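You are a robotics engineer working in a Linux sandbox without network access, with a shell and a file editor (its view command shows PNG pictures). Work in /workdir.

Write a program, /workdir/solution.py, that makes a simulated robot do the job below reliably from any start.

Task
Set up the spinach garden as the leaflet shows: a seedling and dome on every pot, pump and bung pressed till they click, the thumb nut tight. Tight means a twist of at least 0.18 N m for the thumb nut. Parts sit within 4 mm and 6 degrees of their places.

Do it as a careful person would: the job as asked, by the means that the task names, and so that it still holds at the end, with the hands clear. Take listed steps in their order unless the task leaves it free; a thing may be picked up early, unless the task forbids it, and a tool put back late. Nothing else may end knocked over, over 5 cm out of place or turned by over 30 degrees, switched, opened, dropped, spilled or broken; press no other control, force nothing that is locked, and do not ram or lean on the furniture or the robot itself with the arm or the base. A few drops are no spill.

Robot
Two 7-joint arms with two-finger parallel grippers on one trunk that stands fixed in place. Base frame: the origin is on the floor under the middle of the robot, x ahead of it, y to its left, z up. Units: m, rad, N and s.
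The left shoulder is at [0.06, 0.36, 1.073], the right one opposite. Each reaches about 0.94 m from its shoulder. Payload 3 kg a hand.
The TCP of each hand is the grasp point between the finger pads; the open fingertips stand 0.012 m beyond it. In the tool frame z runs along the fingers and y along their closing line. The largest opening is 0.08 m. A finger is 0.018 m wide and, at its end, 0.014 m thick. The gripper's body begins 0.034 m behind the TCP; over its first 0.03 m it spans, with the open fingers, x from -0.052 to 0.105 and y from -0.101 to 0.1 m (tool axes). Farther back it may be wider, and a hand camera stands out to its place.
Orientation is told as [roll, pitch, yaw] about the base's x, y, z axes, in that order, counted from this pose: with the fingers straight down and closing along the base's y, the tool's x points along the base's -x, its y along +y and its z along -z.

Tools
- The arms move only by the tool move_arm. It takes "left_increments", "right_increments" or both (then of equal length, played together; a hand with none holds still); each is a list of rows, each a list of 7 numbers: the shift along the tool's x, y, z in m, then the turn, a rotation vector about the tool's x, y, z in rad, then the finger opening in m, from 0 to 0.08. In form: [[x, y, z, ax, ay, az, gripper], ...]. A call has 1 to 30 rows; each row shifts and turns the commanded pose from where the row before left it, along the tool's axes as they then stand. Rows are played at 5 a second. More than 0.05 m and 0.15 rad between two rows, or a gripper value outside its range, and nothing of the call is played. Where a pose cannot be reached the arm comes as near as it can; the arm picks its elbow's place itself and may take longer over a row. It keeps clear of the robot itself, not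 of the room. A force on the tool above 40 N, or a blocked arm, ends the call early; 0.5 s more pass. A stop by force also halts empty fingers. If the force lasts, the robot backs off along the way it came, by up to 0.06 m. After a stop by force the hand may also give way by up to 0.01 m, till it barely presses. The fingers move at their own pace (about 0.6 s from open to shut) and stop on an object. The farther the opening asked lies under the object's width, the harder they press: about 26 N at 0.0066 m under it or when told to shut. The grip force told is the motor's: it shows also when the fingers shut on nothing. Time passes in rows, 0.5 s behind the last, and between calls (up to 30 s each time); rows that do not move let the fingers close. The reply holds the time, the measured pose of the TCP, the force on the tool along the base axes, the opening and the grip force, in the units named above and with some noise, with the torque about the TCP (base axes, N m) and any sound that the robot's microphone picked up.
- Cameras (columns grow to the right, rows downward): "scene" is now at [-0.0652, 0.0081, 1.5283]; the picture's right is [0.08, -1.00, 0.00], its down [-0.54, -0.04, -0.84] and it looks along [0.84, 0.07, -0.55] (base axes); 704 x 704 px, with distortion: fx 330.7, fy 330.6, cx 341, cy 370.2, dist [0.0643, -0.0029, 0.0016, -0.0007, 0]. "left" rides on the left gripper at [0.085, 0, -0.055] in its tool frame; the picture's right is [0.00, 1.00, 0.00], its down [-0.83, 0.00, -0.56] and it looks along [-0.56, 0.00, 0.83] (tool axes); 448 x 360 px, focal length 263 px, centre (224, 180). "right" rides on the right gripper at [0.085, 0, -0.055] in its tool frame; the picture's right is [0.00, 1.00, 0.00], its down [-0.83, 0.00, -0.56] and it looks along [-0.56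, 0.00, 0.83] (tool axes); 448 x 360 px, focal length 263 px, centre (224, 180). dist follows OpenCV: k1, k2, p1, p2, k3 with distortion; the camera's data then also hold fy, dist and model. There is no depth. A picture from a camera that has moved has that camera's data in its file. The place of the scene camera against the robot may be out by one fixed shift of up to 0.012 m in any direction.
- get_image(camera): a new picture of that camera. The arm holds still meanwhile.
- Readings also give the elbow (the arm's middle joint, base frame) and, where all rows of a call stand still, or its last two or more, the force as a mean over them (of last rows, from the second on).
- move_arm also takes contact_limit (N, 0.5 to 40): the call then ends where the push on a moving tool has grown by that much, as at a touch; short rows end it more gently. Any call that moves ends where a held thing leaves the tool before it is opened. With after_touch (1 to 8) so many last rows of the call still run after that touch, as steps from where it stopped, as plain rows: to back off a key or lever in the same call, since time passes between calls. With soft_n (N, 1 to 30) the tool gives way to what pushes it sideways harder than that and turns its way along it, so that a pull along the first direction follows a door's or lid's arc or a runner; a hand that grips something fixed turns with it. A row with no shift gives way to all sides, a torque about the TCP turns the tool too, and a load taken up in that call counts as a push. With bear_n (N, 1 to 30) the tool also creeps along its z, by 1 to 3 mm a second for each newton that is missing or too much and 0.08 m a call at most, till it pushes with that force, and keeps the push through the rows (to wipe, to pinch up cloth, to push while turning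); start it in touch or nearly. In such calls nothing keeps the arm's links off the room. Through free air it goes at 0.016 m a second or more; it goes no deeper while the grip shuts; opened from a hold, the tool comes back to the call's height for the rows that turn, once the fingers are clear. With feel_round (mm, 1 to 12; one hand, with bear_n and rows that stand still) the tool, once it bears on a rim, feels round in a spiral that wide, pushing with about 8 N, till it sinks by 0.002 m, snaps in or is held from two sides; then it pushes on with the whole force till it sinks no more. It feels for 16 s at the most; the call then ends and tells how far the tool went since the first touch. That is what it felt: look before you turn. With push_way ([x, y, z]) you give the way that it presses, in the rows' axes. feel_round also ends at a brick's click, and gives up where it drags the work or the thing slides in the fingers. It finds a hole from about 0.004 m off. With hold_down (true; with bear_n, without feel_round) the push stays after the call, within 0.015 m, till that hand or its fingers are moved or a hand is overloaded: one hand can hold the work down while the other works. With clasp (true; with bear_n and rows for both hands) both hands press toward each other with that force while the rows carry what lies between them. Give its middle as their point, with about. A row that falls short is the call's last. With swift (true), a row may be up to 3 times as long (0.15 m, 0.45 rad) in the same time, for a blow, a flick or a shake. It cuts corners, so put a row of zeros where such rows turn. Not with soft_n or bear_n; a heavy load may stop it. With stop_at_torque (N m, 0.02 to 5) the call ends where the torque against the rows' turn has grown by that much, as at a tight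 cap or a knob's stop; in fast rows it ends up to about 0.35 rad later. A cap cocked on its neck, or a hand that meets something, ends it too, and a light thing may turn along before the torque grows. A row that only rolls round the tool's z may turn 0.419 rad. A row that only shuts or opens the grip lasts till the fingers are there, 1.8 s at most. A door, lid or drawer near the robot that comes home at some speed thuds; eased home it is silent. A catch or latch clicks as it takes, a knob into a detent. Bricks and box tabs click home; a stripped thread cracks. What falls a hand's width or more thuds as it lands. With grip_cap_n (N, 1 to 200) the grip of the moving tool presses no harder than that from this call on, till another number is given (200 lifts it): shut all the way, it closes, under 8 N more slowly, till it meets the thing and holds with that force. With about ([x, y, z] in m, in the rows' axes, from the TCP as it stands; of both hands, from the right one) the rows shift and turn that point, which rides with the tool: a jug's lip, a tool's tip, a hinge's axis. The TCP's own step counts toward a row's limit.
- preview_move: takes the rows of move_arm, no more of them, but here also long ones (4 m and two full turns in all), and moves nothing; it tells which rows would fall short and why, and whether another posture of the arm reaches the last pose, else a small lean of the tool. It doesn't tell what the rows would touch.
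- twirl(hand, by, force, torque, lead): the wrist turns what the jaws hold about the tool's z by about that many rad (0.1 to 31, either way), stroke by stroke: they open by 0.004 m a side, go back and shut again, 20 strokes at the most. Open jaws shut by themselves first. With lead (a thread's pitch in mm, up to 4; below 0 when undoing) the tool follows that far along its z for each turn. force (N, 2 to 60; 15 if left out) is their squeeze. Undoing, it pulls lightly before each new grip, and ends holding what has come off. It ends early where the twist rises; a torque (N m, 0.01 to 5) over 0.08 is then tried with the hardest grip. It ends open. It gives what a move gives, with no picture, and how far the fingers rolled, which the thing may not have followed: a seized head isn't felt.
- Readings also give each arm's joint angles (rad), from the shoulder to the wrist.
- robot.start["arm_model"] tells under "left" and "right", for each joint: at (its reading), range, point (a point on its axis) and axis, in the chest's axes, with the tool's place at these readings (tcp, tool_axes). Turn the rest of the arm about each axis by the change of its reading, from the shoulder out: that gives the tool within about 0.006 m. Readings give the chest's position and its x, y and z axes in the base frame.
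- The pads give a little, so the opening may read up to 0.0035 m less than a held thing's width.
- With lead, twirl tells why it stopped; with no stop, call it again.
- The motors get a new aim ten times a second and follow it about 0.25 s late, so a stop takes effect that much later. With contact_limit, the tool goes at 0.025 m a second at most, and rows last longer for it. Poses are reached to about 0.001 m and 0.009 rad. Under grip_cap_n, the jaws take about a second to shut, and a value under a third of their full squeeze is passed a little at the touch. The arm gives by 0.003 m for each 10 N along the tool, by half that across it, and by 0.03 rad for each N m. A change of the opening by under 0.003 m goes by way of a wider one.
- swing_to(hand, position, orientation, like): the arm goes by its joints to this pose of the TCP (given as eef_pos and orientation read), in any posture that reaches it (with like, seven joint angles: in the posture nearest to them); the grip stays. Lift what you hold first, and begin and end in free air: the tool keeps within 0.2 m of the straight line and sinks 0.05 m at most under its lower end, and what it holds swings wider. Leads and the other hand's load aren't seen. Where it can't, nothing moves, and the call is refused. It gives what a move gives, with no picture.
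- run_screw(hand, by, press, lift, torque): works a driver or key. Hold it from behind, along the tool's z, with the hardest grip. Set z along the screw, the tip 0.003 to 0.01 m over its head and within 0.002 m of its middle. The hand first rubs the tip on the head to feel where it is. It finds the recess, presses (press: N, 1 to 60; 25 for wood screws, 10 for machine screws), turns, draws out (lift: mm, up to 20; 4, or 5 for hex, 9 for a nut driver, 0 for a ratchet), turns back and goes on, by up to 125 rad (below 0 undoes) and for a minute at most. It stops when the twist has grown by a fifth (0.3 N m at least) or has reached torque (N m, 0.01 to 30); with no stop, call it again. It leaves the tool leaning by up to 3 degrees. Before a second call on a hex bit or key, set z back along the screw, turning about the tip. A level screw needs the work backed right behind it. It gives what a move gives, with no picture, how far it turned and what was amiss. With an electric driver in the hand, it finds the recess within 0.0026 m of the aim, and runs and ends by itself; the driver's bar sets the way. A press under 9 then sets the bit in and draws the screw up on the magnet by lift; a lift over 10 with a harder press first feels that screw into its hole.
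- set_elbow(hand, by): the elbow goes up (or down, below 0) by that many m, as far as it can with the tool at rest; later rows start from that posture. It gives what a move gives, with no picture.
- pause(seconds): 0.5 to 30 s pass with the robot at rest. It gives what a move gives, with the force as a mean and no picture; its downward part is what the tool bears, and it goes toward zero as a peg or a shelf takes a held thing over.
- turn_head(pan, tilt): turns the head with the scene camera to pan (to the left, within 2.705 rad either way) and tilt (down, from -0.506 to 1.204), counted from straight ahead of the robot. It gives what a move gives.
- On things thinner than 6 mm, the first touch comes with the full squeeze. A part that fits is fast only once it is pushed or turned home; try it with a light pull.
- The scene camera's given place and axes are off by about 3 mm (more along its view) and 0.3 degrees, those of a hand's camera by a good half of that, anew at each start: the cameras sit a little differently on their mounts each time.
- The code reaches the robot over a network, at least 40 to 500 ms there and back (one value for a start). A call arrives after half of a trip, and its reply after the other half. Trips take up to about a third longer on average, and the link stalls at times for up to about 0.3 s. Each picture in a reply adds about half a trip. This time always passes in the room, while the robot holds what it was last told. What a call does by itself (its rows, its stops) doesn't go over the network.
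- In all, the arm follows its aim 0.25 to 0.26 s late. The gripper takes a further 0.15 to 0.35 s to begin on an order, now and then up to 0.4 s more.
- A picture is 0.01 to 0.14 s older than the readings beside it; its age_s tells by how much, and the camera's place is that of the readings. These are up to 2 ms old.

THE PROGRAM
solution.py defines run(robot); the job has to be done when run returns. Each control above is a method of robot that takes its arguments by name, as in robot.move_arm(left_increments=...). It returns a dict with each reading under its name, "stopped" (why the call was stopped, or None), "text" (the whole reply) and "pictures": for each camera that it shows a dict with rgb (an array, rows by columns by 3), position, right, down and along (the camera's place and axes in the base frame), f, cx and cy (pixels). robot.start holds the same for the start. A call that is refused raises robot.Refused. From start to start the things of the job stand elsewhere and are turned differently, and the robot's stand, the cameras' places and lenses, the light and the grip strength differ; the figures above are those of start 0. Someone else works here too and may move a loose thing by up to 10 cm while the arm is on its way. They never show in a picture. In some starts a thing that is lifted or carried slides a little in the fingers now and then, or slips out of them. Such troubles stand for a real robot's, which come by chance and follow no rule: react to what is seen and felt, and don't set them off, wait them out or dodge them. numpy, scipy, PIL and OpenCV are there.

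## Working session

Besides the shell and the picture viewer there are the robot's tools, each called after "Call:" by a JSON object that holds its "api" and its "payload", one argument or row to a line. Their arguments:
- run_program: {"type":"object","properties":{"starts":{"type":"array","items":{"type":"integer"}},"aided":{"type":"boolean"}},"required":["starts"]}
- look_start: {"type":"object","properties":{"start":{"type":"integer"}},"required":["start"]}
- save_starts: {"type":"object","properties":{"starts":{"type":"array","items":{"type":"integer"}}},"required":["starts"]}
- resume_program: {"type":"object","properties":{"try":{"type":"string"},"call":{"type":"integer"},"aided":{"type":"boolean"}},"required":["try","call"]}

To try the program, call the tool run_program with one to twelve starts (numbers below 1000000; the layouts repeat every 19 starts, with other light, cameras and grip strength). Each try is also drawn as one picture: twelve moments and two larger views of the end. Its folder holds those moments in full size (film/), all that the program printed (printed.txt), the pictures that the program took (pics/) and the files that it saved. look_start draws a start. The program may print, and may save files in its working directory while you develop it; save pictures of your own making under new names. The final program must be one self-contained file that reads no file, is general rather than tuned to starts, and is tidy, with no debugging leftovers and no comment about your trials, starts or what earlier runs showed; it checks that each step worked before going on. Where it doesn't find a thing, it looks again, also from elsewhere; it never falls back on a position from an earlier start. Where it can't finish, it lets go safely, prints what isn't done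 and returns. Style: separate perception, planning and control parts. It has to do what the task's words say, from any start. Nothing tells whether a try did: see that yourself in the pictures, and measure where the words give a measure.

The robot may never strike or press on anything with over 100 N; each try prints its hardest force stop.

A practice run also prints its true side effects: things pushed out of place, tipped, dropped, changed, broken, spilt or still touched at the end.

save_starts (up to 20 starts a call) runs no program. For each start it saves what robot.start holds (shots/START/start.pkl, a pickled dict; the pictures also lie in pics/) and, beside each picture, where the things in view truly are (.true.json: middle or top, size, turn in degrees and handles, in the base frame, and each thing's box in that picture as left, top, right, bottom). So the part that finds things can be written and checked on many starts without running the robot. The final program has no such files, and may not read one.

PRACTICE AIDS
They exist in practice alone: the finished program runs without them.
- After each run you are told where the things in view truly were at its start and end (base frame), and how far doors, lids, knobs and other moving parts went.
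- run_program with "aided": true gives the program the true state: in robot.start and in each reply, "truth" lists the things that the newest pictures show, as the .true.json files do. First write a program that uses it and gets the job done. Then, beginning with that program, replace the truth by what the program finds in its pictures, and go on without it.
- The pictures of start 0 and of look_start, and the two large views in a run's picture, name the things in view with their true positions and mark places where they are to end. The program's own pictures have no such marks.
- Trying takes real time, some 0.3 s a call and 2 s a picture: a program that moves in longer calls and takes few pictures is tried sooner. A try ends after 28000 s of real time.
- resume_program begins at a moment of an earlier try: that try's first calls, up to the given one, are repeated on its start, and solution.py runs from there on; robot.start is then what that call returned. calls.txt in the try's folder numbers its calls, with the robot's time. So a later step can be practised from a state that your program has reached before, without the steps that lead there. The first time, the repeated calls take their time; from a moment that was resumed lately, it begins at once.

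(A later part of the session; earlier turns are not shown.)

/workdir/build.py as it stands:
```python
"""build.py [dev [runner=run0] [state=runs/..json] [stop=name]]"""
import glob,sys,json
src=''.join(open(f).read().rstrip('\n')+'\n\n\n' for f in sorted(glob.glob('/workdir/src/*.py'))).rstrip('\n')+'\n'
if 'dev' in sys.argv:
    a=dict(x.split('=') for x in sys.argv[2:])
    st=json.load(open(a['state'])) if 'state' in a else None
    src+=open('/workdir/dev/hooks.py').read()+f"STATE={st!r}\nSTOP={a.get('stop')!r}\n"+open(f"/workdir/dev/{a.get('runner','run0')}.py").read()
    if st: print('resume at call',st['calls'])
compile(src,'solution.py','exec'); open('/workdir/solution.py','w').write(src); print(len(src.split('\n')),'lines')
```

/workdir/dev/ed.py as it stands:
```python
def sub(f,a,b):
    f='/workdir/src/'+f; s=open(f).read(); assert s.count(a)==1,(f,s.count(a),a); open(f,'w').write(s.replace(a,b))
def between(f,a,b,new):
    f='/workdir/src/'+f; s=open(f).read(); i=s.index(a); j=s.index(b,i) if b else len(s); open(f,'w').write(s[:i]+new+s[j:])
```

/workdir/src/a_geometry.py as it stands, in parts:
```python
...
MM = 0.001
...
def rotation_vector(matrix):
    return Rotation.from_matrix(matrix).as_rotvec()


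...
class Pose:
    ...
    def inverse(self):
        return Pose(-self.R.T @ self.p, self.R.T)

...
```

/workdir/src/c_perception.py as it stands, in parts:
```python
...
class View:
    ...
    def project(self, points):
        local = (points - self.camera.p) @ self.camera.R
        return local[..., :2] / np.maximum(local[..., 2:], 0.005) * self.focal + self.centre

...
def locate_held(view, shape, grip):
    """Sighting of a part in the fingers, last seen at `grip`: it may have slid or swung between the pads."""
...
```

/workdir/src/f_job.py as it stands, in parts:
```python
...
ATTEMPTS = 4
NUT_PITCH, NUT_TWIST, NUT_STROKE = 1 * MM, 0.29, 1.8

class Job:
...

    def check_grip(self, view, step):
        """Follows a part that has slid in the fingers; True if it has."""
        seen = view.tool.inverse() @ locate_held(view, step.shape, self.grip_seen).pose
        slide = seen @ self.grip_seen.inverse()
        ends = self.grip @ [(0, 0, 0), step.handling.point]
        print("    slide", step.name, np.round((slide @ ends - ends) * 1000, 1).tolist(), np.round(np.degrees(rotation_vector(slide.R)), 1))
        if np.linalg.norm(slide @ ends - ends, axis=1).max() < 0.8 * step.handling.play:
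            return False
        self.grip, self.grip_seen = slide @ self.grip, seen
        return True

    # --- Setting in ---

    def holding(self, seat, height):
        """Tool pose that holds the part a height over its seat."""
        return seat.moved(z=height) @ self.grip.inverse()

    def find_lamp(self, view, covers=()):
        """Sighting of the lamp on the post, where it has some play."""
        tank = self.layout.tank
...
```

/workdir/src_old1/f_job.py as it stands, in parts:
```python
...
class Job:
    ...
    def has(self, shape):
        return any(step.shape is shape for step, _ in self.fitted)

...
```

View /workdir/tmp/a.png

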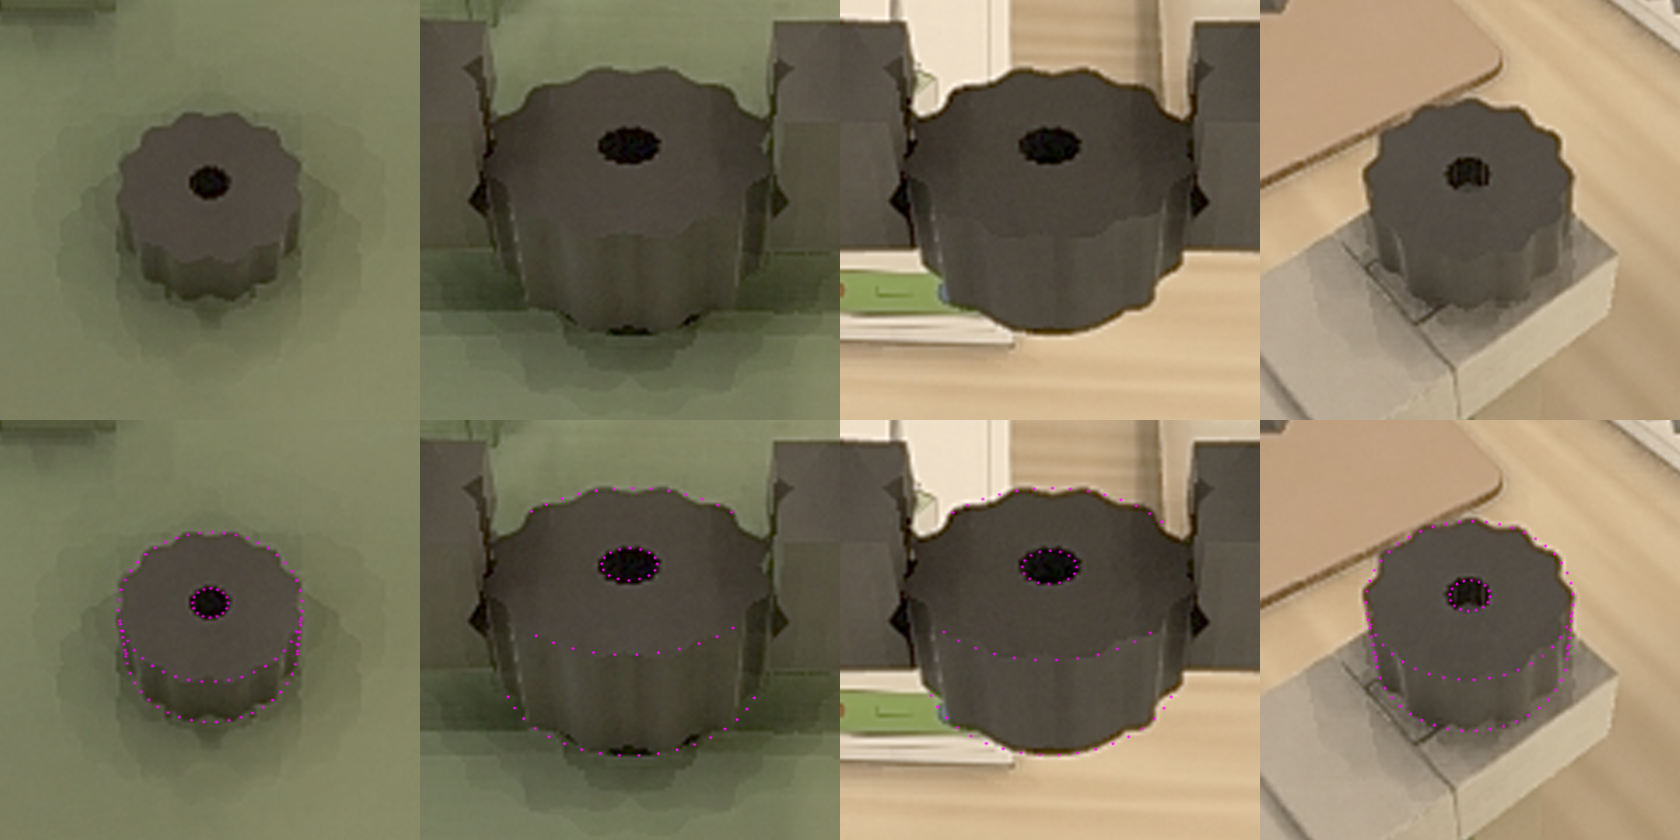

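```bash
cd /workdir/dev; python3 - <<'E'
from ed import *
f='f_job.py'
between(f,'    def check_grip','    # --- Setting in','''    def check_grip(self, view, step):
        """Follows a part that has slid in the fingers; True if it has."""
        seen = view.tool.inverse() @ locate_held(view, step.shape, self.grip_seen).pose
        slide = seen @ self.grip_seen.inverse()
        ends = np.array([(0, 0, 0), step.handling.point])
        before, after = (view.project(view.tool @ grip @ ends) for grip in (self.grip_seen, seen))
        print("    slide", step.name, np.round((seen @ ends - self.grip_seen @ ends) * 1000, 1).tolist(), np.round(np.degrees(rotation_vector(slide.R)), 1), round(np.abs(after - before).max(), 1))
        if np.abs(after - before).max() < 2:
            return False
        self.grip, self.grip_seen = slide @ self.grip, seen
        return True

''')
sub(f,"NUT_PITCH, NUT_TWIST, NUT_STROKE = 1 * MM, 0.29, 1.8","NUT_PITCH, NUT_TWIST, NUT_STROKE = 1 * MM, 0.26, 1.8")
E
cd ..; python3 build.py dev
```

```text
1282 lines
```

Call:
{"api": "run_program", "payload": {
  "starts": [2,3,4,5,6,7],
  "aided": true
}}

```text
start 2: the program ran to its end; ended at 47 s after 23 calls; force stops 0; side effects: none; picture: runs/024_start2/film.png
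truly, at the start (base frame, m): garden tank middle [0.815, -0.005, 0.778], turned -87.0 degrees; planting deck middle [0.666, 0.312, 0.77], turned -89.0 degrees; net pot middle [0.612, -0.189, 0.77], turned -89.0 degrees; spinach seedling middle [0.679, -0.188, 0.781], turned -89.0 degrees; seedling dome middle [0.747, -0.187, 0.773], turned -89.0 degrees; net pot middle [0.613, -0.257, 0.77], turned -89.0 degrees; spinach seedling middle [0.68, -0.256, 0.781], turned -89.0 degrees; seedling dome middle [0.748, -0.255, 0.773], turned -89.0 degrees; net pot middle [0.614, -0.325, 0.77], turned -89.0 degrees; spinach seedling middle [0.681, -0.324, 0.781], turned -89.0 degrees; seedling dome middle [0.749, -0.323, 0.773], turned -89.0 degrees; net pot middle [0.615, -0.393, 0.77], turned -89.0 degrees; spinach seedling middle [0.682, -0.392, 0.781], turned -89.0 degrees; seedling dome middle [0.75, -0.391, 0.773], turned -89.0 degrees; level stick middle [0.815, -0.186, 0.781], turned -89.0 degrees; lamp post middle [0.884, -0.287, 0.85], turned -89.0 degrees
truly, at the end (base frame, m): garden tank middle [0.662, -0.007, 0.778], turned -89.0 degrees; planting deck middle [0.666, 0.312, 0.77], turned -89.0 degrees; net pot middle [0.612, -0.189, 0.77], turned -89.0 degrees; spinach seedling middle [0.679, -0.188, 0.781], turned -89.0 degrees; seedling dome middle [0.747, -0.187, 0.773], turned -89.0 degrees; net pot middle [0.613, -0.257, 0.77], turned -89.0 degrees; spinach seedling middle [0.68, -0.256, 0.781], turned -89.0 degrees; seedling dome middle [0.748, -0.255, 0.773], turned -89.0 degrees; net pot middle [0.614, -0.325, 0.77], turned -89.0 degrees; spinach seedling middle [0.681, -0.324, 0.781], turned -89.0 degrees; seedling dome middle [0.749, -0.323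, 0.773], turned -89.0 degrees; net pot middle [0.615, -0.393, 0.77], turned -89.0 degrees; spinach seedling middle [0.682, -0.392, 0.781], turned -89.0 degrees; seedling dome middle [0.75, -0.391, 0.773], turned -89.0 degrees; level stick middle [0.815, -0.186, 0.781], turned -89.0 degrees; lamp post middle [0.884, -0.287, 0.85], turned -89.0 degrees
t35.1 r 5  p[818.1, -390.7, 832.5] o[0.0, -0.004, 0.019] F[0.0, -0.6, 0.0] M[-0.02, 0.01, 0.0] w0.0/22.3 ey-0.37 ['stopped in row 5 (right hand): the held thing left the tool; the commanded pose is now the measured one']
Traceback (most recent call last):
  File "solution.py", line 1269, in run
    job.fit_part(step)
    ~~~~~~~~~~~~^^^^^^
  File "solution.py", line 1156, in fit_part
    self.pick(step)
    ~~~~~~~~~^^^^^^
  File "solution.py", line 1029, in pick
    arm.rise(arm.aim.p[2] + 0.04, step=0.01)
    ~~~~~~~~^^^^^^^^^^^^^^^^^^^^^^^^^^^^^^^^
  File "solution.py", line 844, in rise
    self.move(self.aim.at_height(height), step=step)
    ~~~~~~~~~^^^^^^^^^^^^^^^^^^^^^^^^^^^^^^^^^^^^^^^
  File "solution.py", line 839, in move
    self.play(rows + self.still(rest), trim=0.12)
    ~~~~~~~~~^^^^^^^^^^^^^^^^^^^^^^^^^^^^^^^^^^^^
  File "solution.py", line 820, in play
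    raise Trouble("it slipped out of the fingers")
<run_path>.Trouble: it slipped out of the fingers

  #16 t37.0 l 5  p[617.1, 313.9, 990.8] o[0.002, -0.003, -0.002] F[-0.19, -0.14, -0.3] M[0.03, 0.0, 0.02] w80.0/0.1 ey0.35 
  #17 look v017l tool-reading [-0.1  -0.42  0.41] [-0.7 -0.6  0.9]
  #18 t39.7 r 5  p[818.0, -390.6, 832.4] o[0.0, -0.004, 0.019] F[0.16, 0.1, -0.27] M[-0.02, -0.04, -0.01] w0.0/22.0 ey-0.37 
  #19 look v019r tool-reading [-0.13 -0.1  -0.23] [-0.8  0.8  0.3]
  #20 t42.5 r 5  p[817.0, -388.2, 1021.5] o[0.0, -0.004, 0.019] F[0.0, 0.1, -1.1] M[0.0, 0.01, 0.0] w0.0/22.1 ey-0.37 
  #21 t45.0 r 8  p[667.5, -389.9, 1031.0] o[0.0, 0.003, 0.002] F[-0.47, -0.32, -0.33] M[0.02, 0.02, -0.02] w0.0/22.3 ey-0.37 
  #22 look v022r tool-reading [ 0.18  0.05 -0.39] [-1.9 -0.8 -0.2]
   TRUE garden tank [0.662, -0.007, 0.778] -89.0 0
   TRUE planting deck [0.666, 0.312, 0.77] -89.0 0
   TRUE net pot [0.612, -0.189, 0.77] -89.0 0
   TRUE spinach seedling [0.679, -0.188, 0.781] -89.0 0
   TRUE seedling dome [0.747, -0.187, 0.773] -89.0 0
   TRUE net pot [0.613, -0.257, 0.77] -89.0 0
   TRUE spinach seedling [0.68, -0.256, 0.781] -89.0 0
   TRUE seedling dome [0.748, -0.255, 0.773] -89.0 0
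   TRUE net pot [0.614, -0.325, 0.77] -89.0 0
   TRUE spinach seedling [0.681, -0.324, 0.781] -89.0 0
   TRUE seedling dome [0.749, -0.323, 0.773] -89.0 0
   TRUE net pot [0.615, -0.393, 0.77] -89.0 0
   TRUE spinach seedling [0.682, -0.392, 0.781] -89.0 0
   TRUE seedling dome [0.75, -0.391, 0.773] -89.0 0
   TRUE level stick [0.815, -0.186, 0.781] -89.0 0
   TRUE lamp post [0.884, -0.287, 0.85] -89.0 0

start 3: the program ran to its end; ended at 84 s after 38 calls; force stops 0; side effects: none; picture: runs/024_start3/film.png
truly, at the start (base frame, m): garden tank middle [0.83, 0.046, 0.778], turned -91.0 degrees; planting deck middle [0.698, 0.35, 0.77], turned -85.0 degrees; net pot middle [0.62, -0.173, 0.77], turned -90.0 degrees; spinach seedling middle [0.687, -0.173, 0.781], turned -90.0 degrees; seedling dome middle [0.755, -0.173, 0.773], turned -90.0 degrees; net pot middle [0.62, -0.241, 0.77], turned -90.0 degrees; spinach seedling middle [0.687, -0.241, 0.781], turned -90.0 degrees; seedling dome middle [0.755, -0.241, 0.773], turned -90.0 degrees; net pot middle [0.62, -0.309, 0.77], turned -90.0 degrees; spinach seedling middle [0.687, -0.309, 0.781], turned -90.0 degrees; seedling dome middle [0.755, -0.309, 0.773], turned -90.0 degrees; net pot middle [0.62, -0.377, 0.77], turned -90.0 degrees; spinach seedling middle [0.687, -0.377, 0.781], turned -90.0 degrees; seedling dome middle [0.755, -0.377, 0.773], turned -90.0 degrees; level stick middle [0.823, -0.173, 0.781], turned -90.0 degrees; lamp post middle [0.89, -0.275, 0.85], turned -90.0 degrees
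truly, at the end (base frame, m): garden tank middle [0.668, 0.019, 0.778], turned -89.0 degrees; planting deck middle [0.697, 0.35, 0.77], turned -85.0 degrees; net pot middle [0.62, -0.173, 0.77], turned -90.0 degrees; spinach seedling middle [0.687, -0.173, 0.781], turned -90.0 degrees; seedling dome middle [0.755, -0.173, 0.773], turned -90.0 degrees; net pot middle [0.62, -0.241, 0.77], turned -90.0 degrees; spinach seedling middle [0.687, -0.241, 0.781], turned -90.0 degrees; seedling dome middle [0.755, -0.241, 0.773], turned -90.0 degrees; net pot middle [0.62, -0.309, 0.77], turned -90.0 degrees; spinach seedling middle [0.687, -0.309, 0.781], turned -90.0 degrees; seedling dome middle [0.755, -0.309, 0.773], turned -90.0 degrees; net pot middle [0.62, -0.377, 0.77], turned -90.0 degrees; spinach seedling middle [0.687, -0.377, 0.781], turned -90.0 degrees; seedling dome middle [0.755, -0.377, 0.773], turned -90.0 degrees; level stick middle [0.823, -0.173, 0.781], turned -90.0 degrees; lamp post middle [0.89, -0.275, 0.85], turned -90.0 degrees
  #30 t71.1 l 5  p[658.8, 347.6, 818.1] o[-0.002, -0.002, -1.48] F[-0.5, 0.4, 0.4] M[-0.01, 0.0, -0.02] w0.0/20.4 ey0.36 
Traceback (most recent call last):
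  File "solution.py", line 1269, in run
    job.fit_part(step)
    ~~~~~~~~~~~~^^^^^^
  File "solution.py", line 1156, in fit_part
    self.pick(step)
    ~~~~~~~~~^^^^^^
  File "solution.py", line 1029, in pick
    arm.rise(arm.aim.p[2] + 0.04, step=0.01)
    ~~~~~~~~^^^^^^^^^^^^^^^^^^^^^^^^^^^^^^^^
  File "solution.py", line 844, in rise
    self.move(self.aim.at_height(height), step=step)
    ~~~~~~~~~^^^^^^^^^^^^^^^^^^^^^^^^^^^^^^^^^^^^^^^
  File "solution.py", line 839, in move
    self.play(rows + self.still(rest), trim=0.12)
    ~~~~~~~~~^^^^^^^^^^^^^^^^^^^^^^^^^^^^^^^^^^^^
  File "solution.py", line 820, in play
    raise Trouble("it slipped out of the fingers")
<run_path>.Trouble: it slipped out of the fingers

  #31 t72.3 l 5  p[658.9, 347.6, 818.0] o[-0.002, -0.002, -1.48] F[-0.09, 0.34, 0.56] M[0.0, 0.02, -0.01] w0.0/20.3 ey0.36 ['stopped in row 1 (left hand): the held thing left the tool; the commanded pose is now the measured one']
  #32 look v032l tool-reading [ 0.41 -0.08 -0.21] [-0.1 -1.9 -0. ]
  #33 t74.9 r 5  p[682.7, -252.2, 1030.7] o[0.0, 0.0, 1.569] F[0.05, 0.04, -0.11] M[-0.01, -0.01, 0.01] w79.7/0.0 ey-0.34 
  #34 look v034r tool-reading [ 0.32 -0.14 -0.26] [-0.7 -1.8 -0.8]
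  #35 t77.8 l 6  p[659.0, 347.8, 1019.1] o[-0.002, -0.002, -1.48] F[0.4, 1.3, -0.2] M[0.0, -0.01, 0.01] w0.0/20.6 ey0.36 
  #36 t81.9 l 15  p[507.6, 347.2, 1031.4] o[0.0, -0.002, -0.002] F[-0.1, 0.02, 0.01] M[0.01, 0.0, -0.01] w0.0/20.4 ey0.35 
  #37 look v037l tool-reading [ 0.21 -0.05  0.21] [-0.2 -1.7 -0.8]
   TRUE garden tank [0.668, 0.019, 0.778] -89.0 0
   TRUE planting deck [0.697, 0.35, 0.77] -85.0 0
   TRUE net pot [0.62, -0.173, 0.77] -90.0 0
   TRUE spinach seedling [0.687, -0.173, 0.781] -90.0 0
   TRUE seedling dome [0.755, -0.173, 0.773] -90.0 0
   TRUE net pot [0.62, -0.241, 0.77] -90.0 0
   TRUE spinach seedling [0.687, -0.241, 0.781] -90.0 0
   TRUE seedling dome [0.755, -0.241, 0.773] -90.0 0
   TRUE net pot [0.62, -0.309, 0.77] -90.0 0
   TRUE spinach seedling [0.687, -0.309, 0.781] -90.0 0
   TRUE seedling dome [0.755, -0.309, 0.773] -90.0 0
   TRUE net pot [0.62, -0.377, 0.77] -90.0 0
   TRUE spinach seedling [0.687, -0.377, 0.781] -90.0 0
   TRUE seedling dome [0.755, -0.377, 0.773] -90.0 0
   TRUE level stick [0.823, -0.173, 0.781] -90.0 0
   TRUE lamp post [0.89, -0.275, 0.85] -90.0 0

start 4: the program ran to its end; ended at 682 s after 365 calls; force stops 0; side effects: none; picture: runs/024_start4/film.png
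truly, at the start (base frame, m): garden tank middle [0.818, 0.033, 0.778], turned -63.0 degrees; planting deck middle [0.705, 0.342, 0.77], turned -89.0 degrees; net pot middle [0.609, -0.219, 0.77], turned -90.0 degrees; spinach seedling middle [0.676, -0.219, 0.781], turned -90.0 degrees; seedling dome middle [0.744, -0.219, 0.773], turned -90.0 degrees; net pot middle [0.609, -0.287, 0.77], turned -90.0 degrees; spinach seedling middle [0.676, -0.287, 0.781], turned -90.0 degrees; seedling dome middle [0.744, -0.287, 0.773], turned -90.0 degrees; net pot middle [0.609, -0.355, 0.77], turned -90.0 degrees; spinach seedling middle [0.676, -0.355, 0.781], turned -90.0 degrees; seedling dome middle [0.744, -0.355, 0.773], turned -90.0 degrees; net pot middle [0.609, -0.423, 0.77], turned -90.0 degrees; spinach seedling middle [0.676, -0.423, 0.781], turned -90.0 degrees; seedling dome middle [0.744, -0.423, 0.773], turned -90.0 degrees; level stick middle [0.812, -0.219, 0.781], turned -90.0 degrees; lamp post middle [0.879, -0.321, 0.85], turned -90.0 degrees
truly, at the end (base frame, m): garden tank middle [0.655, -0.032, 0.778], turned -89.0 degrees; planting deck middle [0.64, -0.032, 0.82], turned -89.0 degrees; net pot middle [0.661, -0.115, 0.804], turned -90.0 degrees; spinach seedling middle [0.661, -0.114, 0.819], turned -89.0 degrees; seedling dome middle [0.662, -0.116, 0.842], turned -90.0 degrees; net pot middle [0.66, -0.06, 0.804], turned -90.0 degrees; spinach seedling middle [0.661, -0.06, 0.819], turned -90.0 degrees; seedling dome middle [0.661, -0.059, 0.842], turned -90.0 degrees; net pot middle [0.659, -0.003, 0.804], turned -90.0 degrees; spinach seedling middle [0.66, -0.003, 0.819], turned -90.0 degrees; seedling dome middle [0.659, -0.002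, 0.842], turned -90.0 degrees; net pot middle [0.66, 0.053, 0.804], turned -91.0 degrees; spinach seedling middle [0.66, 0.053, 0.819], turned -89.0 degrees; seedling dome middle [0.661, 0.052, 0.842], turned -90.0 degrees; level stick middle [0.601, 0.042, 0.797], turned -89.0 degrees; lamp post middle [0.726, -0.031, 0.868], turned -89.0 degrees
-32.3, 979.8] o[0.004, -0.007, 1.414] F[0.09, -0.62, -0.04] M[0.0, 0.02, 0.07] w29.3/42.2 ey-0.24 
  #348 t660.4 r 4  p[726.7, -32.3, 979.8] o[0.003, -0.007, 1.339] F[0.04, -0.07, -0.1] M[0.02, 0.04, 0.12] w29.3/43.1 ey-0.24 
  #349 t661.8 r 4  p[726.6, -32.2, 979.8] o[0.005, -0.007, 1.26] F[-0.19, -0.11, -0.23] M[0.01, -0.03, 0.19] w29.3/42.7 ey-0.24 
  #350 t663.2 r 4  p[726.5, -32.1, 979.8] o[0.005, -0.007, 1.176] F[0.28, -0.25, 0.09] M[0.01, 0.0, 0.24] w29.3/43.0 ey-0.24 
  #351 t664.6 r 4  p[726.5, -32.0, 979.8] o[0.004, -0.007, 1.103] F[0.38, 0.3, -0.22] M[0.05, -0.05, 0.26] w28.9/42.9 ey-0.23 
  #352 t665.7 r 2  p[726.5, -32.0, 979.8] o[0.004, -0.007, 1.099] F[-0.18, 0.06, 0.0] M[0.04, -0.03, 0.16] w28.9/42.9 ey-0.23 
  #353 t667.1 r 4  p[726.5, -32.1, 979.8] o[0.002, -0.009, 1.019] F[-0.64, -0.11, 0.05] M[-0.01, -0.05, 0.17] w28.8/42.0 ey-0.23 
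  #354 t668.5 r 4  p[726.4, -32.0, 979.8] o[0.003, -0.007, 0.936] F[-0.13, 0.06, 0.1] M[-0.03, -0.06, 0.08] w28.5/40.8 ey-0.23 
  #355 t670.0 r 4  p[726.4, -31.9, 979.9] o[0.005, -0.002, 0.859] F[-0.05, 0.39, 0.16] M[-0.01, -0.03, 0.27] w28.2/39.7 ey-0.23 
  #356 t671.0 r 2  p[726.4, -31.9, 979.9] o[0.005, -0.002, 0.857] F[-0.09, 0.11, -0.08] M[0.02, -0.01, 0.2] w28.2/40.2 ey-0.23 
  #357 t672.4 r 4  p[726.5, -31.8, 979.8] o[0.003, -0.004, 0.784] F[0.37, -0.2, 0.23] M[0.0, -0.05, 0.32] w28.2/40.1 ey-0.23 
  #358 t673.5 r 2  p[726.5, -31.8, 979.8] o[0.004, -0.004, 0.782] F[0.1, 0.01, 0.11] M[-0.02, -0.02, 0.26] w28.2/39.8 ey-0.23 
  #359 t674.9 r 4  p[726.5, -31.8, 979.8] o[0.004, -0.003, 0.813] F[-0.53, -0.03, 0.23] M[-0.02, 0.02, 0.02] w28.2/39.8 ey-0.23 
  #360 look v360r tool-reading [ 0.04 -0.02 -0.11] [ 0.9 -1.4  0.3]
    fit lamp: [659.5 -28.5 940.1] y-2.3 t1.3 d[1.5 3.5 0.4] m0.77 v0.43
  #361 t676.6 r 4  p[726.4, -31.7, 979.8] o[0.004, -0.004, 0.852] F[-0.01, -0.03, 0.1] M[0.0, 0.0, 0.02] w28.2/40.5 ey-0.23 
  #362 t677.8 r 1 {'grip_cap_n': 200} p[726.4, -31.6, 979.8] o[0.004, -0.004, 0.852] F[-0.11, -0.11, -0.22] M[-0.03, -0.01, -0.01] w43.4/0.1 ey-0.23 
  #363 t678.9 r 2  p[726.5, -31.4, 1017.7] o[0.004, -0.006, 0.852] F[-0.4, 0.0, -0.7] M[0.02, 0.03, -0.02] w43.4/0.0 ey-0.23 
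  #364 look v364r tool-reading [-0.17 -0.17 -0.15] [-1.5 -0.7 -1.1]
    fit thumb nut: [723.9 -31.9 959.4] y0.7 t0.0 d[-1.1 -1.1  0. ] m0.68 v1.00
seen thumb nut [-1.1 -1.1  0. ] 0.0 0.68
  #365 t681.9 r 11  p[670.4, -302.6, 1031.2] o[-0.004, -0.002, 1.567] F[-0.01, -0.54, 0.11] M[0.0, 0.0, -0.01] w80.0/0.1 ey-0.34 
ALL DONE

start 5: the program ran to its end; ended at 720 s after 375 calls; force stops 0; side effects: none; picture: runs/024_start5/film.png
truly, at the start (base frame, m): garden tank middle [0.856, 0.009, 0.778], turned -93.0 degrees; planting deck middle [0.678, 0.343, 0.77], turned -90.0 degrees; net pot middle [0.618, -0.174, 0.77], turned -93.0 degrees; spinach seedling middle [0.685, -0.178, 0.781], turned -93.0 degrees; seedling dome middle [0.753, -0.182, 0.773], turned -93.0 degrees; net pot middle [0.614, -0.242, 0.77], turned -93.0 degrees; spinach seedling middle [0.681, -0.246, 0.781], turned -93.0 degrees; seedling dome middle [0.749, -0.25, 0.773], turned -93.0 degrees; net pot middle [0.61, -0.31, 0.77], turned -93.0 degrees; spinach seedling middle [0.677, -0.314, 0.781], turned -93.0 degrees; seedling dome middle [0.745, -0.318, 0.773], turned -93.0 degrees; net pot middle [0.606, -0.378, 0.77], turned -93.0 degrees; spinach seedling middle [0.673, -0.382, 0.781], turned -93.0 degrees; seedling dome middle [0.741, -0.386, 0.773], turned -93.0 degrees; level stick middle [0.821, -0.186, 0.781], turned -93.0 degrees; lamp post middle [0.882, -0.292, 0.85], turned -93.0 degrees
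truly, at the end (base frame, m): garden tank middle [0.66, 0.01, 0.778], turned -91.0 degrees; planting deck middle [0.644, 0.01, 0.82], turned -91.0 degrees; net pot middle [0.664, -0.073, 0.804], turned -91.0 degrees; spinach seedling middle [0.665, -0.073, 0.819], turned -91.0 degrees; seedling dome middle [0.665, -0.074, 0.842], turned -91.0 degrees; net pot middle [0.665, -0.018, 0.804], turned -90.0 degrees; spinach seedling middle [0.666, -0.018, 0.819], turned -90.0 degrees; seedling dome middle [0.666, -0.018, 0.842], turned -90.0 degrees; spinach seedling middle [0.666, 0.038, 0.819], turned -91.0 degrees; seedling dome middle [0.667, 0.037, 0.842], turned -91.0 degrees; seedling dome middle [0.667, 0.095, 0.842], turned -91.0 degrees; level stick middle [0.607, 0.086, 0.797], turned -91.0 degrees; lamp post middle [0.732, 0.01, 0.868], turned -92.0 degrees; grow light hood middle [0.648, 0.004, 0.879], turned -91.0 degrees; filler bung middle [0.605, -0.064, 0.818], turned -90.0 degrees; thumb nut middle [0.732, 0.01, 0.967], turned -93.0 degrees
grew by the amount asked; the commanded pose is now the measured one']
  #359 t697.2 r 4  p[732.7, 9.4, 979.0] o[-0.004, -0.002, -1.621] F[-0.51, 0.07, 0.01] M[0.0, -0.03, 0.02] w28.4/27.7 ey-0.17 
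  #360 t698.6 r 4  p[732.3, 9.4, 979.2] o[-0.002, -0.002, -1.7] F[-1.54, -0.43, -0.14] M[-0.01, -0.01, 0.18] w28.4/28.2 ey-0.17 
  #361 t700.1 r 1 {'grip_cap_n': 200} p[732.4, 9.4, 979.2] o[-0.002, -0.002, -1.7] F[-0.42, -0.18, -0.12] M[0.02, 0.01, 0.0] w42.7/0.1 ey-0.17 
  #362 t703.0 r 11  p[732.9, 9.9, 979.7] o[0.003, 0.006, 1.798] F[0.42, -0.22, 0.0] M[0.01, -0.03, -0.04] w42.7/0.0 ey-0.20 
  #363 t704.3 r 3  p[732.9, 9.9, 976.4] o[0.003, 0.006, 1.796] F[-0.03, -0.07, -0.19] M[0.01, -0.02, 0.01] w42.7/0.1 ey-0.20 
  #364 t706.2 r 1 {'grip_cap_n': 200} p[732.7, 10.3, 976.4] o[0.002, -0.002, 1.798] F[-0.07, 0.11, 0.14] M[0.03, 0.03, 0.01] w29.0/28.1 ey-0.20 
  #365 t707.2 r 26 {'stop_at_torque': 0.1} p[732.5, 10.2, 976.4] o[0.002, 0.0, 1.759] F[-1.4, -0.2, 0.2] M[-0.01, -0.03, -0.03] w29.0/28.3 ey-0.20 ['stopped in row 2 (right hand): the torque grew by the amount asked; the commanded pose is now the measured one']
  #366 t708.7 r 4  p[732.5, 10.3, 976.4] o[0.0, 0.0, 1.682] F[0.08, -0.33, 0.32] M[-0.02, -0.01, -0.01] w29.0/28.4 ey-0.20 
  #367 t710.2 r 4  p[732.2, 10.3, 976.2] o[-0.001, 0.002, 1.609] F[-0.33, -1.19, 0.19] M[0.0, -0.03, 0.23] w29.0/28.2 ey-0.20 
  #368 t711.7 r 4  p[732.1, 10.0, 976.2] o[-0.002, 0.002, 1.531] F[-0.48, -0.73, 0.27] M[-0.01, -0.02, 0.3] w29.1/28.1 ey-0.20 
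  #369 t712.8 r 2  p[732.1, 10.1, 976.2] o[-0.002, 0.002, 1.531] F[-0.3, -0.88, -0.39] M[-0.04, -0.01, 0.27] w29.1/27.8 ey-0.20 
  #370 t714.3 r 4  p[732.0, 10.1, 976.2] o[-0.001, 0.002, 1.557] F[0.08, -0.02, 0.32] M[0.02, -0.02, 0.02] w29.1/27.6 ey-0.20 
  #371 look v371r tool-reading [-0.11 -0.01 -0.21] [ 1.9 -0.5 -0.3]
    fit lamp: [663.5  10.5 940. ] y-0.6 t1.3 d[ 0.4 -0.2  0.3] m0.49 v0.36
  #372 t715.9 r 1 {'grip_cap_n': 200} p[732.1, 10.1, 976.3] o[-0.001, 0.002, 1.557] F[-0.21, 0.01, 0.11] M[0.0, -0.01, 0.01] w42.9/0.0 ey-0.20 
  #373 t717.2 r 3  p[732.5, 10.5, 1017.5] o[-0.001, 0.002, 1.557] F[0.0, -0.1, -0.2] M[0.02, 0.02, 0.03] w42.9/0.1 ey-0.21 
  #374 look v374r tool-reading [ 0.02 -0.41  0.1 ] [ 2.  -0.9 -0.6]
    fit thumb nut: [732.1   9.7 959.4] y-0.7 t0.0 d[-0.6 -0.2  0. ] m0.62 v1.00
seen thumb nut [-0.6 -0.2  0. ] 0.0 0.62
  #375 t720.4 r 11  p[675.2, -259.0, 1031.0] o[-0.002, 0.0, 1.567] F[-0.23, -0.44, 0.0] M[0.03, 0.0, -0.02] w80.2/0.1 ey-0.31 
ALL DONE

start 6: the program ran to its end; ended at 76 s after 39 calls; force stops 0; side effects: none; picture: runs/024_start6/film.png
truly, at the start (base frame, m): garden tank middle [0.85, 0.014, 0.778], turned -86.0 degrees; planting deck middle [0.686, 0.343, 0.77], turned -99.0 degrees; net pot middle [0.62, -0.173, 0.77], turned -90.0 degrees; spinach seedling middle [0.687, -0.173, 0.781], turned -90.0 degrees; seedling dome middle [0.755, -0.173, 0.773], turned -90.0 degrees; net pot middle [0.62, -0.241, 0.77], turned -90.0 degrees; spinach seedling middle [0.687, -0.241, 0.781], turned -90.0 degrees; seedling dome middle [0.755, -0.241, 0.773], turned -90.0 degrees; net pot middle [0.62, -0.309, 0.77], turned -90.0 degrees; spinach seedling middle [0.687, -0.309, 0.781], turned -90.0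 degrees; seedling dome middle [0.755, -0.309, 0.773], turned -90.0 degrees; net pot middle [0.62, -0.377, 0.77], turned -90.0 degrees; spinach seedling middle [0.687, -0.377, 0.781], turned -90.0 degrees; seedling dome middle [0.755, -0.377, 0.773], turned -90.0 degrees; level stick middle [0.823, -0.173, 0.781], turned -90.0 degrees; lamp post middle [0.89, -0.275, 0.85], turned -90.0 degrees
truly, at the end (base frame, m): garden tank middle [0.667, 0.011, 0.778], turned -92.0 degrees; planting deck middle [0.635, 0.288, 0.769], turned -97.0 degrees; net pot middle [0.62, -0.173, 0.77], turned -90.0 degrees; spinach seedling middle [0.687, -0.173, 0.781], turned -90.0 degrees; seedling dome middle [0.755, -0.173, 0.773], turned -90.0 degrees; net pot middle [0.62, -0.241, 0.77], turned -90.0 degrees; spinach seedling middle [0.687, -0.241, 0.781], turned -90.0 degrees; seedling dome middle [0.755, -0.241, 0.773], turned -90.0 degrees; net pot middle [0.62, -0.309, 0.77], turned -90.0 degrees; spinach seedling middle [0.687, -0.309, 0.781], turned -90.0 degrees; seedling dome middle [0.755, -0.309, 0.773], turned -90.0 degrees; net pot middle [0.62, -0.377, 0.77], turned -90.0 degrees; spinach seedling middle [0.687, -0.377, 0.781], turned -90.0 degrees; seedling dome middle [0.755, -0.377, 0.773], turned -90.0 degrees; level stick middle [0.823, -0.173, 0.781], turned -90.0 degrees; lamp post middle [0.89, -0.275, 0.85], turned -90.0 degrees
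  #31 t65.9 l 14  p[627.9, 163.5, 860.3] o[-0.005, -0.002, -1.667] F[-1.1, -2.7, 0.3] M[0.2, -0.1, 0.0] w0.2/26.1 ey0.30 ['stopped in row 9 (left hand): the held thing left the tool; the commanded pose is now the measured one']
Traceback (most recent call last):
  File "solution.py", line 1269, in run
    job.fit_part(step)
    ~~~~~~~~~~~~^^^^^^
  File "solution.py", line 1157, in fit_part
    seat = self.carry(step)
  File "solution.py", line 1069, in carry
    self.travel(arm, self.holding(seat, how.hover))
    ~~~~~~~~~~~^^^^^^^^^^^^^^^^^^^^^^^^^^^^^^^^^^^^
  File "solution.py", line 910, in travel
    arm.move(*way, goal, opening=opening, rest=2)
    ~~~~~~~~^^^^^^^^^^^^^^^^^^^^^^^^^^^^^^^^^^^^^
  File "solution.py", line 839, in move
    self.play(rows + self.still(rest), trim=0.12)
    ~~~~~~~~~^^^^^^^^^^^^^^^^^^^^^^^^^^^^^^^^^^^^
  File "solution.py", line 820, in play
    raise Trouble("it slipped out of the fingers")
<run_path>.Trouble: it slipped out of the fingers

  #32 t67.6 l 5  p[629.7, 168.4, 859.8] o[-0.005, 0.0, -1.663] F[-0.02, 0.03, 0.18] M[0.0, 0.0, 0.0] w0.2/25.8 ey0.30 
  #33 look v033l tool-reading [ 0.32 -0.11 -0.06] [-1.7  0.1  0.4]
  #34 t69.8 r 5  p[681.4, -259.1, 1031.9] o[0.0, 0.002, 1.571] F[-0.15, 0.06, 0.04] M[-0.01, 0.01, -0.02] w79.6/0.1 ey-0.35 
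  #35 look v035r tool-reading [ 0.07 -0.3  -0.3 ] [-1.5  0.3 -0.1]
  #36 t71.6 l 4  p[630.7, 172.9, 1020.9] o[-0.004, 0.0, -1.663] F[-0.6, -0.3, 0.5] M[-0.03, 0.02, -0.03] w0.2/25.7 ey0.32 
  #37 t75.5 l 16  p[479.5, 173.8, 1030.9] o[0.004, -0.005, 0.0] F[0.02, -0.04, -0.11] M[0.01, 0.05, 0.03] w0.2/25.1 ey0.34 
  #38 look v038l tool-reading [-0.25 -0.33 -0.43] [-2.3  0.6  0.9]
   TRUE garden tank [0.667, 0.011, 0.778] -92.0 0
   TRUE planting deck [0.635, 0.288, 0.769] -97.0 5
   TRUE net pot [0.62, -0.173, 0.77] -90.0 0
   TRUE spinach seedling [0.687, -0.173, 0.781] -90.0 0
   TRUE seedling dome [0.755, -0.173, 0.773] -90.0 0
   TRUE net pot [0.62, -0.241, 0.77] -90.0 0
   TRUE spinach seedling [0.687, -0.241, 0.781] -90.0 0
   TRUE seedling dome [0.755, -0.241, 0.773] -90.0 0
   TRUE net pot [0.62, -0.309, 0.77] -90.0 0
   TRUE spinach seedling [0.687, -0.309, 0.781] -90.0 0
   TRUE seedling dome [0.755, -0.309, 0.773] -90.0 0
   TRUE net pot [0.62, -0.377, 0.77] -90.0 0
   TRUE spinach seedling [0.687, -0.377, 0.781] -90.0 0
   TRUE seedling dome [0.755, -0.377, 0.773] -90.0 0
   TRUE level stick [0.823, -0.173, 0.781] -90.0 0
   TRUE lamp post [0.89, -0.275, 0.85] -90.0 0

start 7: the program ran to its end; ended at 564 s after 332 calls; force stops 0; side effects: gd post is still touched; picture: runs/024_start7/film.png
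truly, at the start (base frame, m): garden tank middle [0.819, 0.011, 0.778], turned -109.0 degrees; planting deck middle [0.682, 0.333, 0.77], turned -88.0 degrees; net pot middle [0.615, -0.204, 0.77], turned -89.0 degrees; spinach seedling middle [0.682, -0.203, 0.781], turned -89.0 degrees; seedling dome middle [0.75, -0.202, 0.773], turned -89.0 degrees; net pot middle [0.616, -0.272, 0.77], turned -89.0 degrees; spinach seedling middle [0.683, -0.271, 0.781], turned -89.0 degrees; seedling dome middle [0.751, -0.27, 0.773], turned -89.0 degrees; net pot middle [0.617, -0.34, 0.77], turned -89.0 degrees; spinach seedling middle [0.684, -0.339, 0.781], turned -89.0 degrees; seedling dome middle [0.752, -0.338, 0.773], turned -89.0 degrees; net pot middle [0.618, -0.408, 0.77], turned -89.0 degrees; spinach seedling middle [0.685, -0.407, 0.781], turned -89.0 degrees; seedling dome middle [0.753, -0.406, 0.773], turned -89.0 degrees; level stick middle [0.818, -0.201, 0.781], turned -89.0 degrees; lamp post middle [0.887, -0.302, 0.85], turned -89.0 degrees
truly, at the end (base frame, m): garden tank middle [0.661, 0.0, 0.778], turned -90.0 degrees; planting deck middle [0.647, 0.0, 0.82], turned -89.0 degrees; net pot middle [0.668, -0.084, 0.804], turned -90.0 degrees; spinach seedling middle [0.667, -0.083, 0.819], turned -90.0 degrees; seedling dome middle [0.668, -0.084, 0.842], turned -89.0 degrees; net pot middle [0.667, -0.028, 0.804], turned -87.0 degrees; spinach seedling middle [0.666, -0.029, 0.819], turned -96.0 degrees; seedling dome middle [0.667, -0.028, 0.842], turned -76.0 degrees; net pot middle [0.666, 0.029, 0.804], turned -93.0 degrees; spinach seedling middle [0.667, 0.029, 0.819], turned -91.0 degrees; seedling dome middle [0.666, 0.03, 0.842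], turned -94.0 degrees; net pot middle [0.665, 0.084, 0.804], turned -90.0 degrees; spinach seedling middle [0.666, 0.085, 0.819], turned -90.0 degrees; seedling dome middle [0.665, 0.085, 0.842], turned -90.0 degrees; level stick middle [0.608, 0.074, 0.797], turned -89.0 degrees; lamp post middle [0.562, -0.001, 0.963], turned -90.0 degrees
r 30 {'contact_limit': 3.0} p[733.4, -0.6, 990.1] o[0.0, -0.281, 0.012] F[-0.3, 0.3, -1.2] M[0.01, 0.0, 0.0] w17.5/28.8 ey-0.23 ["stopped in row 10 (right hand): the force on the tool changed by as much as was asked; the commanded pose now lies on the row's line, as far along as the tool got"]
gap post 49.9 [ 0.5 -1.3]
  #323 t555.2 r 1  p[733.3, -0.6, 1001.8] o[0.0, -0.279, 0.012] F[-0.5, 0.2, -1.1] M[0.0, 0.0, -0.03] w17.5/27.5 ey-0.24 
  #324 look v324r tool-reading [0.11 0.25 0.17] [-0.1 -1.1 -0.1]
    held 0.2s post: [732.   -0.4 828.7] y0.6 t0.0 d[-0.3 -0.3 -0. ] m0.95 v0.64
    slide post [[0.3, -0.3, -0.0], [-0.1, -0.0, 0.0]] [ 0.1  0.1 -0. ] 0.3
Traceback (most recent call last):
  File "solution.py", line 1269, in run
    job.fit_part(step)
    ~~~~~~~~~~~~^^^^^^
  File "solution.py", line 1159, in fit_part
    gap = self.insert(step, seat)
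  File "solution.py", line 1103, in insert
    raise Trouble("it does not go in")
<run_path>.Trouble: it does not go in

  #325 t557.5 l 5  p[630.1, 332.3, 989.8] o[0.0, -0.005, 0.002] F[-0.08, 0.03, 0.06] M[0.0, -0.01, 0.0] w79.9/0.1 ey0.35 
  #326 look v326l tool-reading [0.26 0.21 0.19] [ 0.3  0.4 -0.9]
  #327 t559.5 r 5  p[733.3, -0.5, 1002.2] o[0.0, -0.281, 0.012] F[-0.02, 0.11, -0.86] M[-0.02, 0.03, 0.03] w17.5/28.2 ey-0.24 
  #328 look v328r tool-reading [ 0.12  0.16 -0.1 ] [ 0.   0.6 -0.1]
  #329 t560.8 r 1  p[734.8, -0.4, 1020.6] o[0.0, -0.281, 0.012] F[0.3, -0.1, -0.1] M[0.01, 0.02, 0.03] w17.5/28.1 ey-0.24 
  #330 t563.1 r 8  p[583.0, -0.9, 1031.6] o[-0.002, 0.0, 0.004] F[-0.73, -0.17, -0.78] M[0.01, -0.02, -0.01] w17.5/28.2 ey-0.27 
  #331 look v331r tool-reading [-0.13  0.09 -0.14] [-0.3  0.5 -1.4]
   TRUE garden tank [0.661, 0.0, 0.778] -90.0 0
   TRUE planting deck [0.647, 0.0, 0.82] -89.0 0
   TRUE net pot [0.668, -0.084, 0.804] -90.0 0
   TRUE spinach seedling [0.667, -0.083, 0.819] -90.0 0
   TRUE seedling dome [0.668, -0.084, 0.842] -89.0 0
   TRUE net pot [0.667, -0.028, 0.804] -87.0 0
   TRUE spinach seedling [0.666, -0.029, 0.819] -96.0 0
   TRUE seedling dome [0.667, -0.028, 0.842] -76.0 0
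   TRUE net pot [0.666, 0.029, 0.804] -93.0 0
   TRUE spinach seedling [0.667, 0.029, 0.819] -91.0 0
   TRUE seedling dome [0.666, 0.03, 0.842] -94.0 0
   TRUE net pot [0.665, 0.084, 0.804] -90.0 0
   TRUE spinach seedling [0.666, 0.085, 0.819] -90.0 0
   TRUE seedling dome [0.665, 0.085, 0.842] -90.0 0
   TRUE level stick [0.608, 0.074, 0.797] -89.0 0
   TRUE lamp post [0.562, -0.001, 0.963] -90.0 17
```

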